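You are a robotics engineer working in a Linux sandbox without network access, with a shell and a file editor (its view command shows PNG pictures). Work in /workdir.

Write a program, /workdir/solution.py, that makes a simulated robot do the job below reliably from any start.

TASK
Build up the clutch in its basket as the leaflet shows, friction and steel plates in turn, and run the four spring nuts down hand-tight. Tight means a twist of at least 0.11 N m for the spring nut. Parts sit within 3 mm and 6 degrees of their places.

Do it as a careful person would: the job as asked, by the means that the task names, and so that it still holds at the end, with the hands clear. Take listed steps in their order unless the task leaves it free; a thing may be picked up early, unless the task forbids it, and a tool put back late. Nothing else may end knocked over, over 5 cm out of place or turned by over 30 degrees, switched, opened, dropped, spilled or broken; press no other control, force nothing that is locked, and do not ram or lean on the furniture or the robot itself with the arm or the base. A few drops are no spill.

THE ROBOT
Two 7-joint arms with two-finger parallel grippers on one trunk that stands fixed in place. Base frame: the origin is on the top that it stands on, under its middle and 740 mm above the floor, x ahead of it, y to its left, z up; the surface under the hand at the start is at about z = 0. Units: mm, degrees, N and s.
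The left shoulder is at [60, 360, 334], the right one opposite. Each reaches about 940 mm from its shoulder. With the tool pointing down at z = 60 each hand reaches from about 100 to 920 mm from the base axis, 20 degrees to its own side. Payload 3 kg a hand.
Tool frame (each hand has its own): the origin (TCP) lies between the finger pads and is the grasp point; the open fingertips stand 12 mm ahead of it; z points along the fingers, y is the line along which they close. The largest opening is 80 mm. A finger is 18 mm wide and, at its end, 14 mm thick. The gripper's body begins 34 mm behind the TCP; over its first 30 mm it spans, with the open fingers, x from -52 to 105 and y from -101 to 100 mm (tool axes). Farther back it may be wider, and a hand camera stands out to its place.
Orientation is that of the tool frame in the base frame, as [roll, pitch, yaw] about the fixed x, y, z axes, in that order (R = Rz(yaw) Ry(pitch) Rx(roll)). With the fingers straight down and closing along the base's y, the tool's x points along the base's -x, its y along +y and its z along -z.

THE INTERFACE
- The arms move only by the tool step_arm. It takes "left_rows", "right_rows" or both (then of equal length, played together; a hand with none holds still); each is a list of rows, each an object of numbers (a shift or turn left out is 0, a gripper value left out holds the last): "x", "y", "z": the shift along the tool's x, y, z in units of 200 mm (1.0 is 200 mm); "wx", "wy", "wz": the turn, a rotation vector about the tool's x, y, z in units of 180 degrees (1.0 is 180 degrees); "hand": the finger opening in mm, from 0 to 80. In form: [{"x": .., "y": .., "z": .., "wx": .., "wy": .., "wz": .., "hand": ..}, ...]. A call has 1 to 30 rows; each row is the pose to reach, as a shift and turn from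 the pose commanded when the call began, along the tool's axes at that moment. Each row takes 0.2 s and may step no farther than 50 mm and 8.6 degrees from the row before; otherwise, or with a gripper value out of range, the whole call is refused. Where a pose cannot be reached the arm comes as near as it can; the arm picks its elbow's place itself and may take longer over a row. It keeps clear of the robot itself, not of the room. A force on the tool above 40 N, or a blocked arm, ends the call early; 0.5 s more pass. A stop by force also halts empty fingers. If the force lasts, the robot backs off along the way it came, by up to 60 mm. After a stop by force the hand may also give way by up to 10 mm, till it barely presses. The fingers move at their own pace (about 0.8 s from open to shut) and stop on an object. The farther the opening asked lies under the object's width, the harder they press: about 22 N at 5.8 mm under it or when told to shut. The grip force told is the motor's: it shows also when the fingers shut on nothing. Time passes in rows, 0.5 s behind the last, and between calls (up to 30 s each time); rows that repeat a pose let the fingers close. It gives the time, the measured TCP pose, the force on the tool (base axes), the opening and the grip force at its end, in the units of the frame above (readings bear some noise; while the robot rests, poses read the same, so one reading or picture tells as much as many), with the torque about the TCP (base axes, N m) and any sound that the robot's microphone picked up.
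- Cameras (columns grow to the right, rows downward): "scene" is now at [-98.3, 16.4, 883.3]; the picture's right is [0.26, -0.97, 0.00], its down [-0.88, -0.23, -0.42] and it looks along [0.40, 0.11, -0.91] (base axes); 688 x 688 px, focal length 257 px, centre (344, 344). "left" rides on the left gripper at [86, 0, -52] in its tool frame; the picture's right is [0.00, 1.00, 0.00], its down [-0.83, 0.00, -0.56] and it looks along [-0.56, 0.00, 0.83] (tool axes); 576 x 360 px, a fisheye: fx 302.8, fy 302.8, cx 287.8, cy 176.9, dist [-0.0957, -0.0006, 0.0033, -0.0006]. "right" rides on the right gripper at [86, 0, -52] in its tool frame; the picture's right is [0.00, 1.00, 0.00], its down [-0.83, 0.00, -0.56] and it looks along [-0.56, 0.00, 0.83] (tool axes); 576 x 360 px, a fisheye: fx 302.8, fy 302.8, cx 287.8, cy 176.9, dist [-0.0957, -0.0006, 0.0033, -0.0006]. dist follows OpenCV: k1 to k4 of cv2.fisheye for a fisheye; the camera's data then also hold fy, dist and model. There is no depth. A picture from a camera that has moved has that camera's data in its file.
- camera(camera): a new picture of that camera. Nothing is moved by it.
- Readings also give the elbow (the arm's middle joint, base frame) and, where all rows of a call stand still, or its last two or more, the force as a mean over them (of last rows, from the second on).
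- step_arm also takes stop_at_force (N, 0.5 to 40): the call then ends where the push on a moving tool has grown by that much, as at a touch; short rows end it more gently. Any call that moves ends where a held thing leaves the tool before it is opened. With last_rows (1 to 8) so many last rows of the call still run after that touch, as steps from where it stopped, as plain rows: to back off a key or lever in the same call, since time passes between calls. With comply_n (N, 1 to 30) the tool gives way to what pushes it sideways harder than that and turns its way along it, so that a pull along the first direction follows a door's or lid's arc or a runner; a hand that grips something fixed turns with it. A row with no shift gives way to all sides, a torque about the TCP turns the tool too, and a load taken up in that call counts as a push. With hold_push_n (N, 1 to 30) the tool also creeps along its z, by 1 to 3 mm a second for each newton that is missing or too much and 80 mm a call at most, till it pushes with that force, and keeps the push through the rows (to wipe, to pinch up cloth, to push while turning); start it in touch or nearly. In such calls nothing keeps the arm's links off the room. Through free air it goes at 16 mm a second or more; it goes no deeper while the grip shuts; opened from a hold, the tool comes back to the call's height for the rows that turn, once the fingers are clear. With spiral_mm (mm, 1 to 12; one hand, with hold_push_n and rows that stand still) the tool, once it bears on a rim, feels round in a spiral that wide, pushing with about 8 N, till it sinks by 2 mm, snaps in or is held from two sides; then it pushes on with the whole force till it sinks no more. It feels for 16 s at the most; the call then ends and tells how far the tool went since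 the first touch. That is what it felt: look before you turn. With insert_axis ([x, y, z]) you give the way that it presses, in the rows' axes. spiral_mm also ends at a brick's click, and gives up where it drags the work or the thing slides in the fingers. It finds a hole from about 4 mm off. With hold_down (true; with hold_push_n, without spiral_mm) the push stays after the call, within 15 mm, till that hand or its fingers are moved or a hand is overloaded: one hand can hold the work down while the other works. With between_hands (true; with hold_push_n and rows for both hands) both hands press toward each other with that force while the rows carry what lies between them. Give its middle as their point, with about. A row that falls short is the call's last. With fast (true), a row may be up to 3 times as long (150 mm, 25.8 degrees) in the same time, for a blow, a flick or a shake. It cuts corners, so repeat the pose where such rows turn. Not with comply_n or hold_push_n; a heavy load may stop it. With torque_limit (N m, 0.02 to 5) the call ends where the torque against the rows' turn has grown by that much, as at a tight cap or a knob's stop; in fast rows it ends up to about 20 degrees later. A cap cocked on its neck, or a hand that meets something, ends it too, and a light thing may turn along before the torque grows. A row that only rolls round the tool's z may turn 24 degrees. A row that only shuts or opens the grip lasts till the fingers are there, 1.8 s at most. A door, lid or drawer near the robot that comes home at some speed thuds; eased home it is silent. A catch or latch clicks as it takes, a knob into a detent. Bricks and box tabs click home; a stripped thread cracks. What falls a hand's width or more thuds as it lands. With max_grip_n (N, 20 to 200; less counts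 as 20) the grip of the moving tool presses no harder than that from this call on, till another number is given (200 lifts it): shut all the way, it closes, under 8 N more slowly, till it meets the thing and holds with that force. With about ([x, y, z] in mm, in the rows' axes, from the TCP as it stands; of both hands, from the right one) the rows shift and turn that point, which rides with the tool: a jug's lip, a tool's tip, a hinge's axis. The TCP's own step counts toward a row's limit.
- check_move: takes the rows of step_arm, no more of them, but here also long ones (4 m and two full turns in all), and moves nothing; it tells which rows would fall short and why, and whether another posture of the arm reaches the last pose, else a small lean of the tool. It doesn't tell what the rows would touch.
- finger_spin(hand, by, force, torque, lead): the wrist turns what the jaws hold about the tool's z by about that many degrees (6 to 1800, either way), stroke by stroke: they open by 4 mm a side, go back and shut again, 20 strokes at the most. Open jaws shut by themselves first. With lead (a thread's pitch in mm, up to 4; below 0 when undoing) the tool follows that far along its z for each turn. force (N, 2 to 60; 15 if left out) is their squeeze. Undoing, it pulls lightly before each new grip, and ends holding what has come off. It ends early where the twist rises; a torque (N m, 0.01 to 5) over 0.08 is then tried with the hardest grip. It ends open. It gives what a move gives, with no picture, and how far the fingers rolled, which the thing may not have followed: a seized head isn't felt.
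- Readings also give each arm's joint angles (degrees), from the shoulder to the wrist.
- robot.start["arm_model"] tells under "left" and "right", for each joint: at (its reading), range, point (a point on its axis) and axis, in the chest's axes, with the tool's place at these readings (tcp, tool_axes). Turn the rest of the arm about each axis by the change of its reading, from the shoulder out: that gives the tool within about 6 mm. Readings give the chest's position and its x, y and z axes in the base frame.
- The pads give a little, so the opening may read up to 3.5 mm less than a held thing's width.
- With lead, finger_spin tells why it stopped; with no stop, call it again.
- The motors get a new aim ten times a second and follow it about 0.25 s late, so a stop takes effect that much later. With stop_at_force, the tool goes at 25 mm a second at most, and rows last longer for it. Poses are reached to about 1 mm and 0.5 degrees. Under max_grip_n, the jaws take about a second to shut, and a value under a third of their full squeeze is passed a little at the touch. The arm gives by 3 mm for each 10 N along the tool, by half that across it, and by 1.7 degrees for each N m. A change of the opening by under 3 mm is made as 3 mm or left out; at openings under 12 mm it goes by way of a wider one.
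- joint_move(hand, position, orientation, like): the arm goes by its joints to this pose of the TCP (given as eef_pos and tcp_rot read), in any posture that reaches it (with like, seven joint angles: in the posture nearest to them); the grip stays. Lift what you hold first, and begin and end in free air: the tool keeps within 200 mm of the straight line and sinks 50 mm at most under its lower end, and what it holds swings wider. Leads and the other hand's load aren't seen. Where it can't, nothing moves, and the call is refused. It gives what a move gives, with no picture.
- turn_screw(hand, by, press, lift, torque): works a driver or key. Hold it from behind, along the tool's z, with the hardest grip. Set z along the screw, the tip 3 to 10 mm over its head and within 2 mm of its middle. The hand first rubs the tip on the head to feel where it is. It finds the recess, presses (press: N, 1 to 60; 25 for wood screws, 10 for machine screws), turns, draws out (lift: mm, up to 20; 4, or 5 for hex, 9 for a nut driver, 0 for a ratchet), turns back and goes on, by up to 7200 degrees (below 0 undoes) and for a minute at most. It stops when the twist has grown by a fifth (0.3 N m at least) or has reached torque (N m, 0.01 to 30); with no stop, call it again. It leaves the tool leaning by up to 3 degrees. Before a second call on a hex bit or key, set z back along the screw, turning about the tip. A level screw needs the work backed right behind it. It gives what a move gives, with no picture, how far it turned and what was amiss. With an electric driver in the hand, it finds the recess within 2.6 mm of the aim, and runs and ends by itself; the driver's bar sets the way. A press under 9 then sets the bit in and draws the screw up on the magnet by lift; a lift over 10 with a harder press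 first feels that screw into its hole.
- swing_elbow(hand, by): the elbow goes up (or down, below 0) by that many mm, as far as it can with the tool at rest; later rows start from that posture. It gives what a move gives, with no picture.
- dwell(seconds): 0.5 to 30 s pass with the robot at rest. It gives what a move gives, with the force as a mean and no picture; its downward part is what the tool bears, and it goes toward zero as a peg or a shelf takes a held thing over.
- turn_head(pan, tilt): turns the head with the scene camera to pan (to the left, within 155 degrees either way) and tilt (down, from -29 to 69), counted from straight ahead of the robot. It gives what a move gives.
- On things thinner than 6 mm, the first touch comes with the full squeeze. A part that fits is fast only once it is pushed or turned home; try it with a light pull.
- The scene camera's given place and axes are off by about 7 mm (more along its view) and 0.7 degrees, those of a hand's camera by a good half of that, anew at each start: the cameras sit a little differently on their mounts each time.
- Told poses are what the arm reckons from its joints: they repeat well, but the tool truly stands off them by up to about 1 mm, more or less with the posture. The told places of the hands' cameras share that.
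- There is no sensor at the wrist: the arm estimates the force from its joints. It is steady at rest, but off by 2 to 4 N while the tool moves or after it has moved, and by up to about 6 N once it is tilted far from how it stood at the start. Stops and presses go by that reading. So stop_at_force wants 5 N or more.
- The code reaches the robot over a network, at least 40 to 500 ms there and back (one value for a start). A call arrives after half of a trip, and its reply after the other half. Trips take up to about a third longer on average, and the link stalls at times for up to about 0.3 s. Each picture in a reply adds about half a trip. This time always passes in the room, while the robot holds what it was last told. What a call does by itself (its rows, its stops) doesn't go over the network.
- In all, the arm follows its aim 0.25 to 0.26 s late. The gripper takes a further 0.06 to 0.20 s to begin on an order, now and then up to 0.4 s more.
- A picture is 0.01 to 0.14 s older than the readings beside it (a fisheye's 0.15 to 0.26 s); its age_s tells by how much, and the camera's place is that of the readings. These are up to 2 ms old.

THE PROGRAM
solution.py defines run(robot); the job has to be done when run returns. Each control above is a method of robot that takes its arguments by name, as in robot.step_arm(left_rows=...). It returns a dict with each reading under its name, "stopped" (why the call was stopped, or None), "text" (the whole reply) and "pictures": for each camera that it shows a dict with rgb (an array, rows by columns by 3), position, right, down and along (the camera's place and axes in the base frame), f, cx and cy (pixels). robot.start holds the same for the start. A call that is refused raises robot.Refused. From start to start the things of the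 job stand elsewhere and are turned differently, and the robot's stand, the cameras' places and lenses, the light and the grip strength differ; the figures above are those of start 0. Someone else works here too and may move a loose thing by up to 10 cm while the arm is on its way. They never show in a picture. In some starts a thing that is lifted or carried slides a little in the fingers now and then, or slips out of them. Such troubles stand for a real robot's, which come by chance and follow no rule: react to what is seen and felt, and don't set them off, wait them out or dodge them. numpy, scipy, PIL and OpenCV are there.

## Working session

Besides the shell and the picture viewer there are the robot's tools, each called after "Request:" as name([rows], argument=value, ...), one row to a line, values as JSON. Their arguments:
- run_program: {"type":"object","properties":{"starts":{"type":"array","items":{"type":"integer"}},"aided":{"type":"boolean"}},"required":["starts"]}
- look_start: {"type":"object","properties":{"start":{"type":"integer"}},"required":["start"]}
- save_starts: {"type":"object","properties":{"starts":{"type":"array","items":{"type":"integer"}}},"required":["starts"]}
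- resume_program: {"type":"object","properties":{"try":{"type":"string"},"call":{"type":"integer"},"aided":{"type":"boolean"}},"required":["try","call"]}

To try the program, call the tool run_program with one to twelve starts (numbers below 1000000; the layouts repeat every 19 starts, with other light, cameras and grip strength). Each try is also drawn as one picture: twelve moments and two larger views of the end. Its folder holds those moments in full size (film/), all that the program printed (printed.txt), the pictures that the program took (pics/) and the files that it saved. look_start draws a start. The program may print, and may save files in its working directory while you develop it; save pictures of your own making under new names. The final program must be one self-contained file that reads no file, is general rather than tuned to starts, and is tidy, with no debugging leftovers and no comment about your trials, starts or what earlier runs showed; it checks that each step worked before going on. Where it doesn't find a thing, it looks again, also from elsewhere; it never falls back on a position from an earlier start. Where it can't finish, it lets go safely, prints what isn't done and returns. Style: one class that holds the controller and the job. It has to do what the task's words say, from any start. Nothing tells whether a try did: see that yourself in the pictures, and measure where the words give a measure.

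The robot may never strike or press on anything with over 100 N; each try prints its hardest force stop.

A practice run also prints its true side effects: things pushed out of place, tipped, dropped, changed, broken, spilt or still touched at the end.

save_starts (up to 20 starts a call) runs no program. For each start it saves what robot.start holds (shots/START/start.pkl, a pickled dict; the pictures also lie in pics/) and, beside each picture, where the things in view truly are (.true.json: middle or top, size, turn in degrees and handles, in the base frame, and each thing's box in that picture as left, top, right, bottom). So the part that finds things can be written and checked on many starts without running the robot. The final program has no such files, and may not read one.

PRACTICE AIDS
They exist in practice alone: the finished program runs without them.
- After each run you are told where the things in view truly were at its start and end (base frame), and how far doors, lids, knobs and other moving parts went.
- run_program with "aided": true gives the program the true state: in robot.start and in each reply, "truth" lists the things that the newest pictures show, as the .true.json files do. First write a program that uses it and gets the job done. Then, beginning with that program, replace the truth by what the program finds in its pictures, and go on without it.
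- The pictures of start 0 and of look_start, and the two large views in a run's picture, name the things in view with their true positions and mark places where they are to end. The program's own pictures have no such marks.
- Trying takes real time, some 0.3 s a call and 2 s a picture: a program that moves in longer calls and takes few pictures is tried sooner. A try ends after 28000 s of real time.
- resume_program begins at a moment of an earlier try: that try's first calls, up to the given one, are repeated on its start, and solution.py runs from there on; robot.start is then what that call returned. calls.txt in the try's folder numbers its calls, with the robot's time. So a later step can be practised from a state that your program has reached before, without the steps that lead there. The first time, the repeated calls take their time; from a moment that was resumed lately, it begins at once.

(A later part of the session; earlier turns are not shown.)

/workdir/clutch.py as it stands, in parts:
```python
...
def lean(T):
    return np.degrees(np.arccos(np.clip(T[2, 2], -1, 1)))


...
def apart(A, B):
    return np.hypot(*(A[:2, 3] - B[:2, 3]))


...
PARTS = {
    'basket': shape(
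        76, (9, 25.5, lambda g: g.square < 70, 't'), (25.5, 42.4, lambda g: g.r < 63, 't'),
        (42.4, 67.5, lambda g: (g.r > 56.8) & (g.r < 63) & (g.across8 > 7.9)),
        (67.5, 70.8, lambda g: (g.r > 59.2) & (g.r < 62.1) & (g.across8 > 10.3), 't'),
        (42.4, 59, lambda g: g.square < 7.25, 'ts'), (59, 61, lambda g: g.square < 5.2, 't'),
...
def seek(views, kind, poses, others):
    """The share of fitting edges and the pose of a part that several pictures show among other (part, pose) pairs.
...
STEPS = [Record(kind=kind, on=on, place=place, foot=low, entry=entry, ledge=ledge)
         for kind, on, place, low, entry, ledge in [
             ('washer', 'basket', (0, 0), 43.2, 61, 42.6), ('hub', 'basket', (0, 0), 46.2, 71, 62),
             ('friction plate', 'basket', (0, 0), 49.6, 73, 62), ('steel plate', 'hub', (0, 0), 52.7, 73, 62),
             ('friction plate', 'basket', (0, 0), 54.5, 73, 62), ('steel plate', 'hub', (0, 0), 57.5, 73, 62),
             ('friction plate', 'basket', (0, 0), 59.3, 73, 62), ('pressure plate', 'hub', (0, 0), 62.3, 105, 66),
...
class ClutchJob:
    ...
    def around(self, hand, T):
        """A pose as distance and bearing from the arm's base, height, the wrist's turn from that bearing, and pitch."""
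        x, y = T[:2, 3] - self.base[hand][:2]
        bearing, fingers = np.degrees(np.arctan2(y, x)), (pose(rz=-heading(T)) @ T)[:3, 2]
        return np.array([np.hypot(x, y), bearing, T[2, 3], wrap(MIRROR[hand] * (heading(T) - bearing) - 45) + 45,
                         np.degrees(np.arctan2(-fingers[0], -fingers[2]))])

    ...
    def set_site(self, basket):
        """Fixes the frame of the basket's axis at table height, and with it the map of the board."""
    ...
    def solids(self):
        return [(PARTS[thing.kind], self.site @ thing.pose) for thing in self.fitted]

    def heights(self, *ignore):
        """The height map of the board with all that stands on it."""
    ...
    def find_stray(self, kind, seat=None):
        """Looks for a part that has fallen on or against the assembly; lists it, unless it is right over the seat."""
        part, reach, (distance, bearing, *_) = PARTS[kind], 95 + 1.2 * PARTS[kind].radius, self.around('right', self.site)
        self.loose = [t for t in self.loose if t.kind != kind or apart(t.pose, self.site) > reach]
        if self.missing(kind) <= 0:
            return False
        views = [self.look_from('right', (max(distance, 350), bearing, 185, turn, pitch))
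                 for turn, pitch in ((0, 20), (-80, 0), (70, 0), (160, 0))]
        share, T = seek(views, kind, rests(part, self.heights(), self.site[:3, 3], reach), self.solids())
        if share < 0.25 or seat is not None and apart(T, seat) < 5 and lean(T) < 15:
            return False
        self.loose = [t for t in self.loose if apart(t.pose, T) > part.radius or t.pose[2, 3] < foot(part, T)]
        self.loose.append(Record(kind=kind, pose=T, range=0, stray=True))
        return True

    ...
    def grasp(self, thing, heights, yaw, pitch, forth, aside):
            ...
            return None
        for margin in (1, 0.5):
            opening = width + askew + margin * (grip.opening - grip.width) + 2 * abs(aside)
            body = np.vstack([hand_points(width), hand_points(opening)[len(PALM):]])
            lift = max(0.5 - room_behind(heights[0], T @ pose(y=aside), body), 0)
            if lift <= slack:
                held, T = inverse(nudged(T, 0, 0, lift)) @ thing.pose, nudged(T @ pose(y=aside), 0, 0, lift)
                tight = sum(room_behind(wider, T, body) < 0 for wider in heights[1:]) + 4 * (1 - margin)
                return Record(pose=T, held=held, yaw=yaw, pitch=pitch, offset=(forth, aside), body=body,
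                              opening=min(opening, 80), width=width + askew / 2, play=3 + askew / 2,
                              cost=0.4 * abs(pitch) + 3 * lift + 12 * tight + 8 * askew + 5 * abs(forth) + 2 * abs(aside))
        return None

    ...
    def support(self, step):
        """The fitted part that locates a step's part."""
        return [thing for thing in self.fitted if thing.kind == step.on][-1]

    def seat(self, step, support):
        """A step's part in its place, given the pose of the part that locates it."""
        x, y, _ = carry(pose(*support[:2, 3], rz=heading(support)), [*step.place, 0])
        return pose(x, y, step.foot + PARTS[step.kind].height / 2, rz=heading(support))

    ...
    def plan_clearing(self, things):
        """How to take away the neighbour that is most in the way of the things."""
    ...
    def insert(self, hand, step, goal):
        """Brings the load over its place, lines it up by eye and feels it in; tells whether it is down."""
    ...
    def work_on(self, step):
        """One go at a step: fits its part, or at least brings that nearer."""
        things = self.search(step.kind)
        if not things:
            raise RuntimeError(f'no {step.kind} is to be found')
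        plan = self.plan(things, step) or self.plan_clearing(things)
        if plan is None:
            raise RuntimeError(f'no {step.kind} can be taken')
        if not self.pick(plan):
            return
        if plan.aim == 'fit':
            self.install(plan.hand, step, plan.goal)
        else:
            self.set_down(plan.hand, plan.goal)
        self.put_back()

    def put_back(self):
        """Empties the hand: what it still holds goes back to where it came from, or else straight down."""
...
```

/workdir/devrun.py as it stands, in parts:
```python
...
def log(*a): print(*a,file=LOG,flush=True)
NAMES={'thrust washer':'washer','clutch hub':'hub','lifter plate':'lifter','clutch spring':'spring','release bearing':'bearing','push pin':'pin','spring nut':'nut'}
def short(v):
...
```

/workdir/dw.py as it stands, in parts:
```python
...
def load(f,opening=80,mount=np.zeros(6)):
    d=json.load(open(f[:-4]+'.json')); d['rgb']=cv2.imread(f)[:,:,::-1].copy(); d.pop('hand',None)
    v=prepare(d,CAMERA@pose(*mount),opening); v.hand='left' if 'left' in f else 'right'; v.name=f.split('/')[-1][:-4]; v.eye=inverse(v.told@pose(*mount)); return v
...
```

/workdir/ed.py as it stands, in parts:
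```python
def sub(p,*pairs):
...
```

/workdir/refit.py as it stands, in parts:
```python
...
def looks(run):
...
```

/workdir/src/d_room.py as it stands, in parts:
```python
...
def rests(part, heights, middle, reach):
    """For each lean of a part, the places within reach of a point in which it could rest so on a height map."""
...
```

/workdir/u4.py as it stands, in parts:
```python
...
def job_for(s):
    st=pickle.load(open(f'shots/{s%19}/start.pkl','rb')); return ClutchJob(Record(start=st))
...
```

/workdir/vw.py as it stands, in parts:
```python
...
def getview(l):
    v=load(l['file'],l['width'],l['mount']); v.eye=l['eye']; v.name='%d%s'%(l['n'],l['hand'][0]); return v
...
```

```bash
cd /workdir; sed -n 246,296p src/f_work.py; cat devrun.py; cat probe7.py; cat probe8.py; cat lg.sh; cat ed.py; cat vw.py
```

```text
            self.let_go(hand, max(150 - self.aim[hand][2, 3], 12))
            self.notice(self.look(hand))
        return self.load is not None

    def bring(self, hand, goal):
        """Carries the load to a pose, at the second go from a fresh posture; tells whether it has arrived."""
        for _ in range(2):
            arrived = self.travel(hand, goal)
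            if not self.keeps_hold(hand) or arrived:
                return self.load is not None
            self.park(hand)
            if not self.keeps_hold(hand):
                break
        return False

    def pick(self, plan):
        """Looks at the planned thing from close by and lifts it; tells whether the hand holds it."""
        hand, thing, expected = plan.hand, plan.thing, plan.thing.pose
        self.last_seen[thing.kind] = expected
        self.misses.append(plan)
        if not self.travel(hand, backed(plan.pose, LOOK_HEIGHT), min(plan.opening + abs(plan.pitch) / 2, 80)):
            return False
        far = self.look(hand)
        self.notice(far, thing)
        if not any(t is thing for t in self.loose):
            return False
        period = (180 if thing.kind == 'spring' else 360) if lying(expected) else PARTS[thing.kind].period
        turn = wrap(facing(thing.pose) - facing(expected), period) if period else 0
        if apart(thing.pose, expected) > 12 or abs(turn) > 20 or abs(lean(thing.pose) - lean(expected)) > 45:
            self.misses.pop()
            return False
        take = self.grasp(thing, self.maps(thing), plan.yaw + turn, plan.pitch, *plan.offset)
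        if take is None:
            return False
        self.move(hand, backed(take.pose, 30), opening=take.opening, pace=12, rest=1)
        self.forget(thing)
        if not self.grip(hand, thing, take, far):
            self.notice(self.look(hand))
            return False
        self.misses.pop()
        self.move(hand, backed(take.pose, 30), pace=12)
        return self.keeps_hold(hand)

    def grip(self, hand, thing, take, far):
        """Goes down round a thing and grips it; if that fails, goes up again empty."""
        if self.lower(hand, *[backed(take.pose, rise) for rise in (4.5, 3, 1.5, 0)], pace=4) > 1.6:
            self.move(hand, backed(take.pose, LOOK_HEIGHT), pace=12, rest=1)
            return False
        self.set_fingers(hand, 0 if take.opening > take.width else take.width + 9)
        self.load = Record(kind=thing.kind, width=take.width, opening=take.opening, origin=take.pose, hand=hand)
        if not self.holding(hand, take.play):
"""Development wrapper: traces the job into log.txt, pickles its state, resumes from a pickle."""
import sys,os,pickle,time,traceback,resource,json
sys.path.insert(0,'/workdir')
import numpy as np
import clutch
from clutch import *
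cv2.setNumThreads(1)
np.set_printoptions(precision=2,suppress=True,linewidth=220)
LOG=None
def log(*a): print(*a,file=LOG,flush=True)
NAMES={'thrust washer':'washer','clutch hub':'hub','lifter plate':'lifter','clutch spring':'spring','release bearing':'bearing','push pin':'pin','spring nut':'nut'}
def short(v):
    if isinstance(v,np.ndarray) and v.shape==(4,4):
        if v[2,2]<-0.3 and abs(v[2,1])<0.3: return '<%.1f %.1f %.1f yaw %.1f tilt %.1f>'%(*v[:3,3],heading(v),180-lean(v))
        return '<%.2f %.2f %.2f yaw %.1f lean %.1f ax %.2f %.2f>'%(*v[:3,3],heading(v),lean(v),*v[:2,2])
    if isinstance(v,Record):
        if hasattr(v,'rgb'): return 'view%s'%getattr(v,'n','')
        if hasattr(v,'slabs'): return 'part'
        return '{'+' '.join('%s=%s'%(k,short(x)) for k,x in vars(v).items() if k not in('body','votes','place','entry','on','play','opening','yaw'))+'}'
    if isinstance(v,(list,tuple)): return '['+', '.join(map(short,v))+']' if len(v)<7 else '[..%d]'%len(v)
    if isinstance(v,np.ndarray) and v.size>20: return 'array'
    if isinstance(v,(float,np.floating)): return '%.2f'%v
    return str(v)
class Spy:
    def __init__(s,robot,n=0): s.r=robot; s.start=robot.start; s.Refused=robot.Refused; s.n=n; s.truth=[]; s.t=0
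    def __getattr__(s,name):
        def call(**kw):
            s.n+=1
            try: r=getattr(s.r,name)(**kw)
            except s.Refused as e: log('   #%d'%s.n,name,'REFUSED',e); raise
            s.t=r.get('time_s',s.t)
            if r.get('truth'): s.truth=r['truth']
            h='left' if 'left_rows' in kw or kw.get('hand')=='left' else 'right'
            extra={k:v for k,v in r.items() if not k.startswith(('left_','right_','chest','head','text','time','pict','stopped','truth')) and 'joints allow' not in k and k!='stops so far'}
            if name=='check_move':
                if 'every row' not in r['text']: log('   #%d check'%s.n,str(extra)[:330])
            elif name=='finger_spin': log('   #%d t%.0f'%(s.n,s.t),'spin',r[h+'_eef_pos'],r[h+'_tcp_rot'],'F',r[h+'_contact_force'],'M',r[h+'_wrist_torque'],'w',r[h+'_grip_width'],r['stopped'],extra)
            elif name!='camera' and (r['stopped'] or extra or name!='step_arm' or len(kw)>1 or (len(kw[h+'_rows'])==1 and 'hand' in kw[h+'_rows'][0])):
                log('   #%d t%.0f'%(s.n,s.t),name[:6],h[0],r[h+'_eef_pos'],'F',r[h+'_contact_force'],'M',r[h+'_wrist_torque'],'w',r[h+'_grip_width'],r[h+'_grip_force'],('aim '+short(s.job.aim[h])) if 0 else '',str(r['stopped'] or '').replace('the force on the tool changed by as much as was asked; the commanded pose now lies on the row\'s line, as far along as the tool got','FORCE')[:260],str(extra)[:300] if extra else '')
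            return r
        return call
class Dev(ClutchJob):
    def look(s,hand):
        v=super().look(hand); v.n=s.robot.n
        pickle.dump(dict(n=v.n,hand=hand,eye=v.eye,width=s.width(hand),tool=s.told(hand),mount=numbers(s.mount[hand]),position=v.position,truth=s.robot.truth,load=s.load and Record(**{k:x for k,x in vars(s.load).items() if k!='body'}),fitted=s.fitted,site=s.seen_site.get(hand),loose=s.loose),open('looks.pkl','ab'))
        return v
    def truth(s,kind,T):
        c=[t for t in s.robot.truth if NAMES.get(t['name'],t['name'])==kind]
        if c: t=min(c,key=lambda t:np.linalg.norm(t['centre']-T[:3,3])); log('      truth',kind,t['centre'],t['yaw'],t['tilt'])
    def work_on(s,step):
        pickle.dump({k:v for k,v in vars(s).items() if k not in('robot','state','floor') and not callable(v)},open('job_%d.pkl'%s.robot.n,'wb'))
        log('== step',len(s.fitted),step.kind,'call',s.robot.n,'t %.0f cpu %.0f'%(s.robot.t,time.process_time()))
        if len(s.fitted)>s.stop_after: raise KeyError('dev stop')
        return super().work_on(step)
    def notice(s,view,wanted=None):
        old=list(s.loose); super().notice(view,wanted)
        for t in s.loose:
            if t is wanted or not any(t is o for o in old): log('   seen' if t is wanted else '   new',short(view),short(t))
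        for o in old:
            if not any(t is o for t in s.loose): log('   gone',short(view),short(o))
        if wanted: s.truth(wanted.kind,wanted.pose)
    def sight_assembly(s,view,kind,placed,*a,**k):
        r=super().sight_assembly(view,kind,placed,*a,**k); S=s.seen_site[view.hand]
        log('   sight',short(view),'moved',np.round(numbers(inverse(pose(*placed[:3,3]))@r.pose@inverse(placed)@pose(*placed[:3,3])),1),short(r.pose),'[%.2f]'%r.share,'site %.1f %.1f %.1f %.1f'%(*S[:3,3],heading(S)),*['%s %.1f %.1f %.1f'%(t.kind,*t.pose[:2,3],wrap(heading(t.pose),90)) for t in s.fitted if t.kind in('hub','lifter')]); s.truth(kind,r.pose); return r
    def survey(s):
        if not getattr(s,'resumed',0): super().survey()
    def start_afresh(s,step):
        log('== AFRESH',step.kind,s.robot.n); super().start_afresh(step)
    def park(s,hand):
        if hand not in s.parked: log('   park',hand,np.round(s.state[hand+'_joint angles']))
        super().park(hand)
def traced(name):
    f=getattr(Dev,name)
    def g(s,*a,**k):
        r=f(s,*a,**k); log('  ',name,' '.join(short(x) for x in a if isinstance(x,str)),'->',short(r)); return r
    setattr(Dev,name,g)
for n in 'plan plan_clearing has_slid pick measure_hold insert solve_mount find_basket lower tighten sits perched take_again settle find_stray'.split():
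    if hasattr(Dev,n): traced(n)
def run(robot,resume=None,stop_after=99,hook=None):
    global LOG
    LOG=open('log.txt','w')
    j=Dev(Spy(robot,int(resume.split('_')[-1][:-4]) if resume else 0)) if not resume or 'arm_model' in robot.start else None
    if resume:
        j=Dev.__new__(Dev); vars(j).update(pickle.load(open('/workdir/runs/'+resume,'rb'))); j.robot=Spy(robot,int(resume.split('_')[-1][:-4])); j.floor=np.zeros(MAP_SIZE,np.float32); j.resumed=1
        keep=j.fitted,j.seen_site; j.set_site(j.site); j.fitted,j.seen_site=keep
        j.state=robot.start if 'left_eef_pos' in robot.start else j.robot.dwell(seconds=0.5)
    j.stop_after=stop_after
    try: (hook or Dev.run)(j)
    except Exception: log(traceback.format_exc()); print(traceback.format_exc()[-700:])
    if getattr(j.robot,'truth',None): log('END',[(t['name'],t['centre'],t['yaw'],t['tilt']) for t in j.robot.truth])
    print('fitted',len(j.fitted)-1,'calls',j.robot.n,'t %.0f cpu %.0f mem %d'%(j.robot.t,time.process_time(),resource.getrusage(0).ru_maxrss/1024))
from devrun import *
S=int(os.getcwd().split('start')[-1]); rng=np.random.default_rng(S)
def drop(j,step,d):
    for _ in range(8):
        things=j.search(step.kind); plan=j.plan(things,step) or j.plan_clearing(things)
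        if not j.pick(plan): continue
        if plan.aim=='fit': break
        j.set_down(plan.hand,plan.goal)
    h=plan.hand; goal=nudged(plan.goal,0,0,ARRIVAL-step.foot); orig=j.rows; op=j.load.opening
    def rows(hand,path,opening=None):
        r=orig(hand,path,opening)
        for row,T in zip(r[hand+'_rows'],path):
            if apart(T,goal)<d: row['hand']=float(op)
        return r
    j.rows=rows; j.travel(h,goal); del j.rows
    j.load=None; j.move(h,nudged(j.aim[h],0,0,max(190-j.aim[h][2,3],10)),opening=80,pace=12,rest=1)
    return h
def pictures(j,tag,kind):
    d,b=j.around('right',j.site)[:2]; ns=[]
    for at in ((d,b,190,0,20),(d,b,180,-80,0),(d,b,180,70,0),(d,b,180,160,0)):
        v=j.look_from('right',at); ns.append(v.n)
        log('DROP',tag,v.n,[(t['centre'],t['yaw'],t['tilt']) for t in j.robot.truth if NAMES.get(t['name'],t['name'])==kind and np.hypot(*(np.array(t['centre'][:2])-j.site[:2,3]))<230])
def hook(j):
    j.survey()
    for i,k in ((0,S%12),(1,(S+5)%12)):
        d=15+9*k; drop(j,STEPS[i],d); pictures(j,'%s d=%d'%(STEPS[i].kind,d),STEPS[i].kind)
        if i==0: j.fitted.append(Record(kind='washer',pose=j.seat(STEPS[0],j.fitted[0].pose)))
from devrun import *
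import re
def hook(j):
    j.park('left'); j.park('right'); b=j.base['right']; j.set_site(pose(282,130,35))
    for x,y in ((150.2,-281.1),(145,-287),(162,-310),(110,-262),(172,-345)):
        t=Record(kind='nut',pose=pose(x,y,7.5)); j.loose=[t]; out=[]
        G=j.grasps(t,j.maps(t))
        for g in [g for g in G if g.hand=='right'][:26]:
            above=backed(g.pose,LOOK_HEIGHT); path=j.arc(g.hand,j.aim[g.hand],above,200)+[g.pose]
            r=j.robot.r.check_move(**j.rows(g.hand,path,g.opening))
            txt=' '.join(str(v) for k,v in r.items() if 'fall short' in k)
            gap=min(np.linalg.norm(carry(g.pose, p) - [*b[:2], FOOT_HEIGHT]) - d for p,d in KEEP_OFF)
            fin=min(np.linalg.norm(carry(g.pose, (0,s*(g.opening/2+15),-10)) - [*b[:2], FOOT_HEIGHT]) for s in (1,-1))
            out.append('%d/%d/%d c%d g%d f%d %s'%(wrap(g.yaw),g.pitch,g.aside,g.cost,gap,fin,('X'+re.findall(r'short by (\d+)',txt)[0]) if txt else 'OK'))
        log('GRID',x,y,'r %.0f'%np.hypot(x-60,y+360),len(G),' | '.join(out))
#!/bin/sh
# compact view of a log
grep -av "gather" $1/log.txt | sed -e 's/site=<[^>]*> //; s/ ax [-0-9. ]*>/>/g; s/thing={.*} aim/aim/; s/stopped in row [0-9]* ([a-z]* hand): //; s/{kind=//; s/ pose=/ /' | grep -av "step_a [lr] .* w [0-9. ]*$" | cut -c1-${2:-250}
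def sub(p,*pairs):
    p='/workdir/'+p; s=open(p).read()
    for a,b in zip(pairs[::2],pairs[1::2]):
        if isinstance(a,tuple):
            i=s.index(a[0]); k=s.index(a[1],i); s=s[:i]+b+s[k:]
        else:
            assert s.count(a)==1,(s.count(a),a)
            s=s.replace(a,b)
    open(p,'w').write(s)
from refit import looks
from dw import *
def getview(l):
    v=load(l['file'],l['width'],l['mount']); v.eye=l['eye']; v.name='%d%s'%(l['n'],l['hand'][0]); return v
def crop(v,p,size=320,rad=32,items=()):
    c=project(v,carry(v.eye,p)); d=np.linalg.norm(carry(v.eye,p)); s=size/(2*rad*v.f/d)
    M=np.array([[-s,0,size/2+s*c[0]],[0,-s,size/2+s*c[1]]])
    im=cv2.warpAffine(v.rgb[:,:,::-1].astype(np.float32),M,(size,size),flags=cv2.INTER_CUBIC)
    im=np.clip(im/max(np.percentile(im,99),1)*255,0,255); im=np.ascontiguousarray((255*(im/255)**0.75).astype(np.uint8))
    for k,(part,T) in enumerate(items):
        for q in dots(v,part,T)@M[:,:2].T+M[:,2]: cv2.circle(im,tuple(np.rint(q*16).astype(int)),12,[(0,255,0),(255,255,0),(255,0,255)][k%3],-1,cv2.LINE_AA,4)
    cv2.putText(im,v.name+' d%d'%d,(4,14),0,0.45,(0,255,255),1); return im
def near(run,p,maxd=300,ns=None):
    out=[]
    for l in looks(run):
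        q=carry(l['eye'],p)
        if (ns is None or l['n'] in ns) and np.linalg.norm(q)<maxd and q[2]>0.62*np.linalg.norm(q): out.append(getview(l))
    return out
```

```bash
cd /workdir; ls runs | tail -60; cat q2.py; cat q0.py
```

```text
027_start34
027_start35
027_start36
027_start37
027_start44
027_start46
027_start48
027_start49
027_start50
027_start51
028_start35
029_start35
030_start34
031_start34
032_start34
033_start34
034_start34
035_start34
036_start34
037_start34
038_start34
039_start34
040_start57
040_start58
040_start59
040_start61
040_start62
040_start64
040_start66
040_start71
040_start72
040_start73
040_start74
040_start75
041_start20
041_start21
041_start22
041_start23
041_start24
041_start25
041_start26
041_start27
041_start28
041_start29
041_start30
041_start31
042_start59
042_start62
042_start64
042_start76
042_start77
042_start79
042_start82
042_start84
042_start86
042_start87
042_start88
042_start89
043_start6
044_start6
from q0 import *
from u4 import job_for
from devrun import short
import os
def setup(c):
    l=c.looks[0]; j=job_for(int(c.run.split('start')[1])); j.set_site(l['site']); j.fitted=l['fitted']; j.loose=[t for t in l['loose'] if t.kind!=c.kind or apart(t.pose,j.site)>170]
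    for t in j.loose: t.stray=False
    j.make_way=lambda h:None; j.can_reach=lambda *a:True
    return j,[getview(l) for l in c.looks]
if __name__=='__main__':
  for c in cases(sys.argv[2:]):
    if c.kind not in sys.argv[1].split(',') or not c.truth: continue
    j,views=setup(c); f='v/seek_%s_%d.pkl'%(c.run,c.looks[0]['n']); part=PARTS[c.kind]; t0=time.process_time()
    if not os.path.exists(f) or os.environ.get('NEW'): pickle.dump(seek(views,c.kind,rests(part,j.heights(),j.site[:3,3],95+1.2*part.radius),j.solids()),open(f,'wb'))
    share,T=pickle.load(open(f,'rb')); tr=min(c.truth,key=lambda t:np.linalg.norm(t[0]-T[:3,3])); err=np.linalg.norm(tr[0]-T[:3,3])
    th=Record(kind=c.kind,pose=T,stray=True,range=0); j.loose.append(th); st=[s for s in STEPS if s.kind==c.kind][0]; t1=time.process_time()
    p=j.plan([th],st) if err<6 else None
    print(c.run[-2:],c.kind,tr,'%.0fs share %.2f err %s lean %.0f'%(t1-t0,share,(T[:3,3]-tr[0]).round(1),lean(T)),'->',p and '%s %s pitch %d cost %.0f op %.0f %s'%(p.hand,p.aim,p.pitch,p.cost,p.opening,short(p.pose)+str(p.offset)),flush=True)
from vw import *
def cases(runs):
    out=[]
    for run in runs:
        L={l['n']:l for l in looks(run)}; D=[l for l in open(f'runs/{run}/log.txt',errors='ignore') if l.startswith('DROP')]
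        for i in range(0,len(D)-3,4):
            m=[re.match(r'DROP ([a-z ]+?) d=(\S+) (\d+) (.*)',l) for l in D[i:i+4]]
            tr=[t for x in m for t in ast.literal_eval(x[4])]
            out.append(Record(run=run,kind=m[0][1],looks=[L[int(x[3])] for x in m],truth=tr))
    return out
if __name__=='__main__':
    C=cases(['041_start%d'%s for s in (22,24,25,27,30)]); ims=[]
    for c in C:
        if (c.run[-2:],c.kind) in (('22','hub'),('24','washer'),('24','hub'),('25','hub'),('27','washer'),('30','hub')):
            for l in c.looks: v=getview(l); ims.append(overlay(v,[],400,whole=True,text=c.run[-2:]+c.kind))
    sheet(ims,4)
```

```bash
cd /workdir; awk 'length>120{print FILENAME":"FNR}' src/*.py; cat > q4.py <<'E'
from vw import *
from u4 import job_for
from devrun import short
run='042_start76'
L=looks(run)
for kind,nf in (('spring',11),('nut',16),('bearing',18),('pin',19),('lifter',13),('pressure plate',8)):
    c=[l for l in L if len(l['fitted'])==nf and l['hand']=='right' and np.hypot(*(l['tool'][:2,3]-l['site'][:2,3]))<60]+[l for l in L if len(l['fitted'])==nf-1 and l['hand']=='right' and l['load'] is None and np.hypot(*(l['tool'][:2,3]-l['site'][:2,3]))<60]
    l=c[0]; j=job_for(76); j.set_site(l['site']); j.fitted=l['fitted']; j.loose=[]
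    views=[getview(x) for x in (c*4)[:4]]; part=PARTS[kind]; t0=time.process_time()
    R=list(rests(part,j.heights(),j.site[:3,3],95+1.2*part.radius)); t1=time.process_time()
    share,T=seek(views,kind,R,j.solids())
    print(kind,len(c),len(R),sum(len(p) for _,p in R),'%.1f %.1f'%(t1-t0,time.process_time()-t1),share,short(T),flush=True)
E
python3 q4.py
```

```text
src/f_work.py:40
src/f_work.py:108
spring 2 184 155288 0.2 4.1 0.7108388614927388 <252.49 207.27 35.37 yaw -179.7 lean 136.0 ax 0.19 -0.67>
nut 3 184 218449 0.2 4.7 0.6388376942268934 <342.06 182.43 38.07 yaw -0.7 lean 78.4 ax 0.98 -0.00>
bearing 1 252 292414 0.4 5.8 0.7024296106823494 <230.08 48.36 34.83 yaw 0.1 lean 48.4 ax -0.75 0.00>
pin 2 184 337350 0.3 6.9 0.2781505721783883 <281.16 65.71 68.79 yaw -178.1 lean 93.5 ax 0.00 -1.00>
lifter 3 252 121173 1.1 5.6 0.34364826241486063 <418.79 144.39 37.67 yaw 86.5 lean 60.5 ax -0.00 0.87>Traceback (most recent call last):
  File "/workdir/q4.py", line 8, in <module>
    l=c[0]; j=job_for(76); j.set_site(l['site']); j.fitted=l['fitted']; j.loose=[]
      ~^^^
IndexError: list index out of range
```

```bash
cd /workdir; cat > /tmp/e.py <<'E'
from ed import sub
sub('src/f_work.py',
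"""        part, reach, (distance, bearing, *_) = PARTS[kind], 95 + 1.2 * PARTS[kind].radius, self.around('right', self.site)
""","""        part, reach = PARTS[kind], 95 + 1.2 * PARTS[kind].radius
        distance, bearing = self.around('right', self.site)[:2]
""",
"""                return Record(pose=T, held=held, yaw=yaw, pitch=pitch, offset=(forth, aside), body=body,
                              opening=min(opening, 80), width=width + askew / 2, play=3 + askew / 2,
                              cost=0.4 * abs(pitch) + 3 * lift + 12 * tight + 8 * askew + 5 * abs(forth) + 2 * abs(aside))
""","""                cost = 0.4 * abs(pitch) + 3 * lift + 12 * tight + 8 * askew + 5 * abs(forth) + 2 * abs(aside)
                return Record(pose=T, held=held, yaw=yaw, pitch=pitch, offset=(forth, aside), body=body, cost=cost,
                              opening=min(opening, 80), width=width + askew / 2, play=3 + askew / 2)
""",
"""        plan = self.plan(things, step) or self.plan_clearing(things)
""","""        strays = [thing for thing in things if thing.stray]
        plan = self.plan(strays, step) or self.plan(things, step) or self.plan_clearing(things)
""")
E
PYTHONPATH=/workdir python3 /tmp/e.py; sh mk.sh
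cat > probe9.py <<'E'
from devrun import *
import clutch
S=int(os.getcwd().split('start')[-1]); rng=np.random.default_rng(S); K=S%12
steps={0:[0,1,9,18],1:[0,1,14,17],2:[7,10,13,18],3:[7,8,16,17],4:[7,11,12,15],5:[9,12,14,18],6:[8,12,16,17],7:[10,12,13,18],
       8:[8,11,15,17,18],9:[9,10,13,16,17],10:[11,14,15,17,18],11:[8,11,13,16,18]}[K]
drops={i:float(rng.uniform(25,105)) for i in steps}
def hook(j):
    travel,rows0,work,seek0,look=j.travel,j.rows,j.work_on,clutch.seek,j.look
    truths={}; count={}
    def look2(hand):
        v=look(hand); truths[v.n]=j.robot.truth; return v
    def travel2(hand,goal,opening=None):
        i=len(j.fitted)-1
        if j.load is None or i not in drops or apart(goal,j.site)>40: return travel(hand,goal,opening)
        d=drops.pop(i); op=j.load.opening; log('FORCED',STEPS[i].kind,'d=%.0f'%d)
        def rows(hand,path,opening=None):
            r=rows0(hand,path,opening)
            for row,T in zip(r[hand+'_rows'],path):
                if apart(T,goal)<d: row['hand']=float(op)
            return r
        j.rows=rows
        try: return travel(hand,goal,opening)
        finally: del j.rows
    def seek(views,kind,poses,others):
        poses=list(poses); share,T=seek0(views,kind,poses,others); reach=95+1.2*PARTS[kind].radius
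        seated=[U for p,U in others if p is PARTS[kind]]
        tr=[(t['centre'],t['yaw'],t['tilt']) for v in views for t in truths[v.n] if NAMES.get(t['name'],t['name'])==kind and np.hypot(*(np.array(t['centre'][:2])-j.site[:2,3]))<reach and all(np.linalg.norm(t['centre']-U[:3,3])>5 for U in seated)]
        for v in views: log('DROP',kind,'d=0',v.n,tr[-1:])
        good=bool(tr) and np.linalg.norm(tr[-1][0]-T[:3,3])<5
        log('SEEK',kind,'%.2f'%share,short(T),tr[-1:],'RIGHT' if good and share>.25 else 'NONE' if not tr and share<.25 else 'WRONG')
        if not tr: return 0,T
        if not good:
            near=[(U,p[np.hypot(*(p[:,:2]-tr[-1][0][:2]).T)<4]) for U,p in poses if abs(lean(U)-tr[-1][2])<25 or kind in('spring','bearing') and abs(180-lean(U)-tr[-1][2])<25]; near=[(U,p) for U,p in near if len(p)]
            if not near: return 0,T
            share,T=seek0(views,kind,near,others); log('SEEK2','%.2f'%share,short(T))
        return max(share,.3),T
    def work2(step):
        i=len(j.fitted)-1; count[i]=count.get(i,0)+1
        try:
            if count[i]>7: raise RuntimeError('too many goes')
            work(step)
        except RuntimeError as e:
            log('GIVE UP',step.kind,e); j.put_back()
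            if step.kind not in('spring','nut','bearing','pin'): raise KeyError('given up')
            j.fitted.append(Record(kind=step.kind,pose=j.seat(step,j.support(step).pose)))
            if step.kind=='bearing': raise KeyError('given up')
    j.travel,j.work_on,clutch.seek,j.look=travel2,work2,seek,look2
    j.run()
E
cat > solution.py <<'E'
import sys; sys.path.insert(0,'/workdir')
import devrun, probe9
def run(robot): devrun.run(robot,hook=probe9.hook)
E
python3 -c "import clutch"; awk 'length>120{print FILENAME":"FNR}' src/*.py; python3 - <<'E'
import os,pickle,sys
os.makedirs('/tmp/x_start5',exist_ok=True); os.chdir('/tmp/x_start5'); sys.path.insert(0,'/workdir')
import probe9; print(probe9.drops)
E
grep -a "truth" runs/041_start22/log.txt | head -3
```

```text
{9: 89.40023389963042, 12: 89.6352631789195, 14: 66.22604488337136, 18: 47.86411040705133}
      truth washer [340.0, 5.0, 18.0] -90.0 0
      truth hub [232.0, 284.0, 39.0] 159.0 0
```

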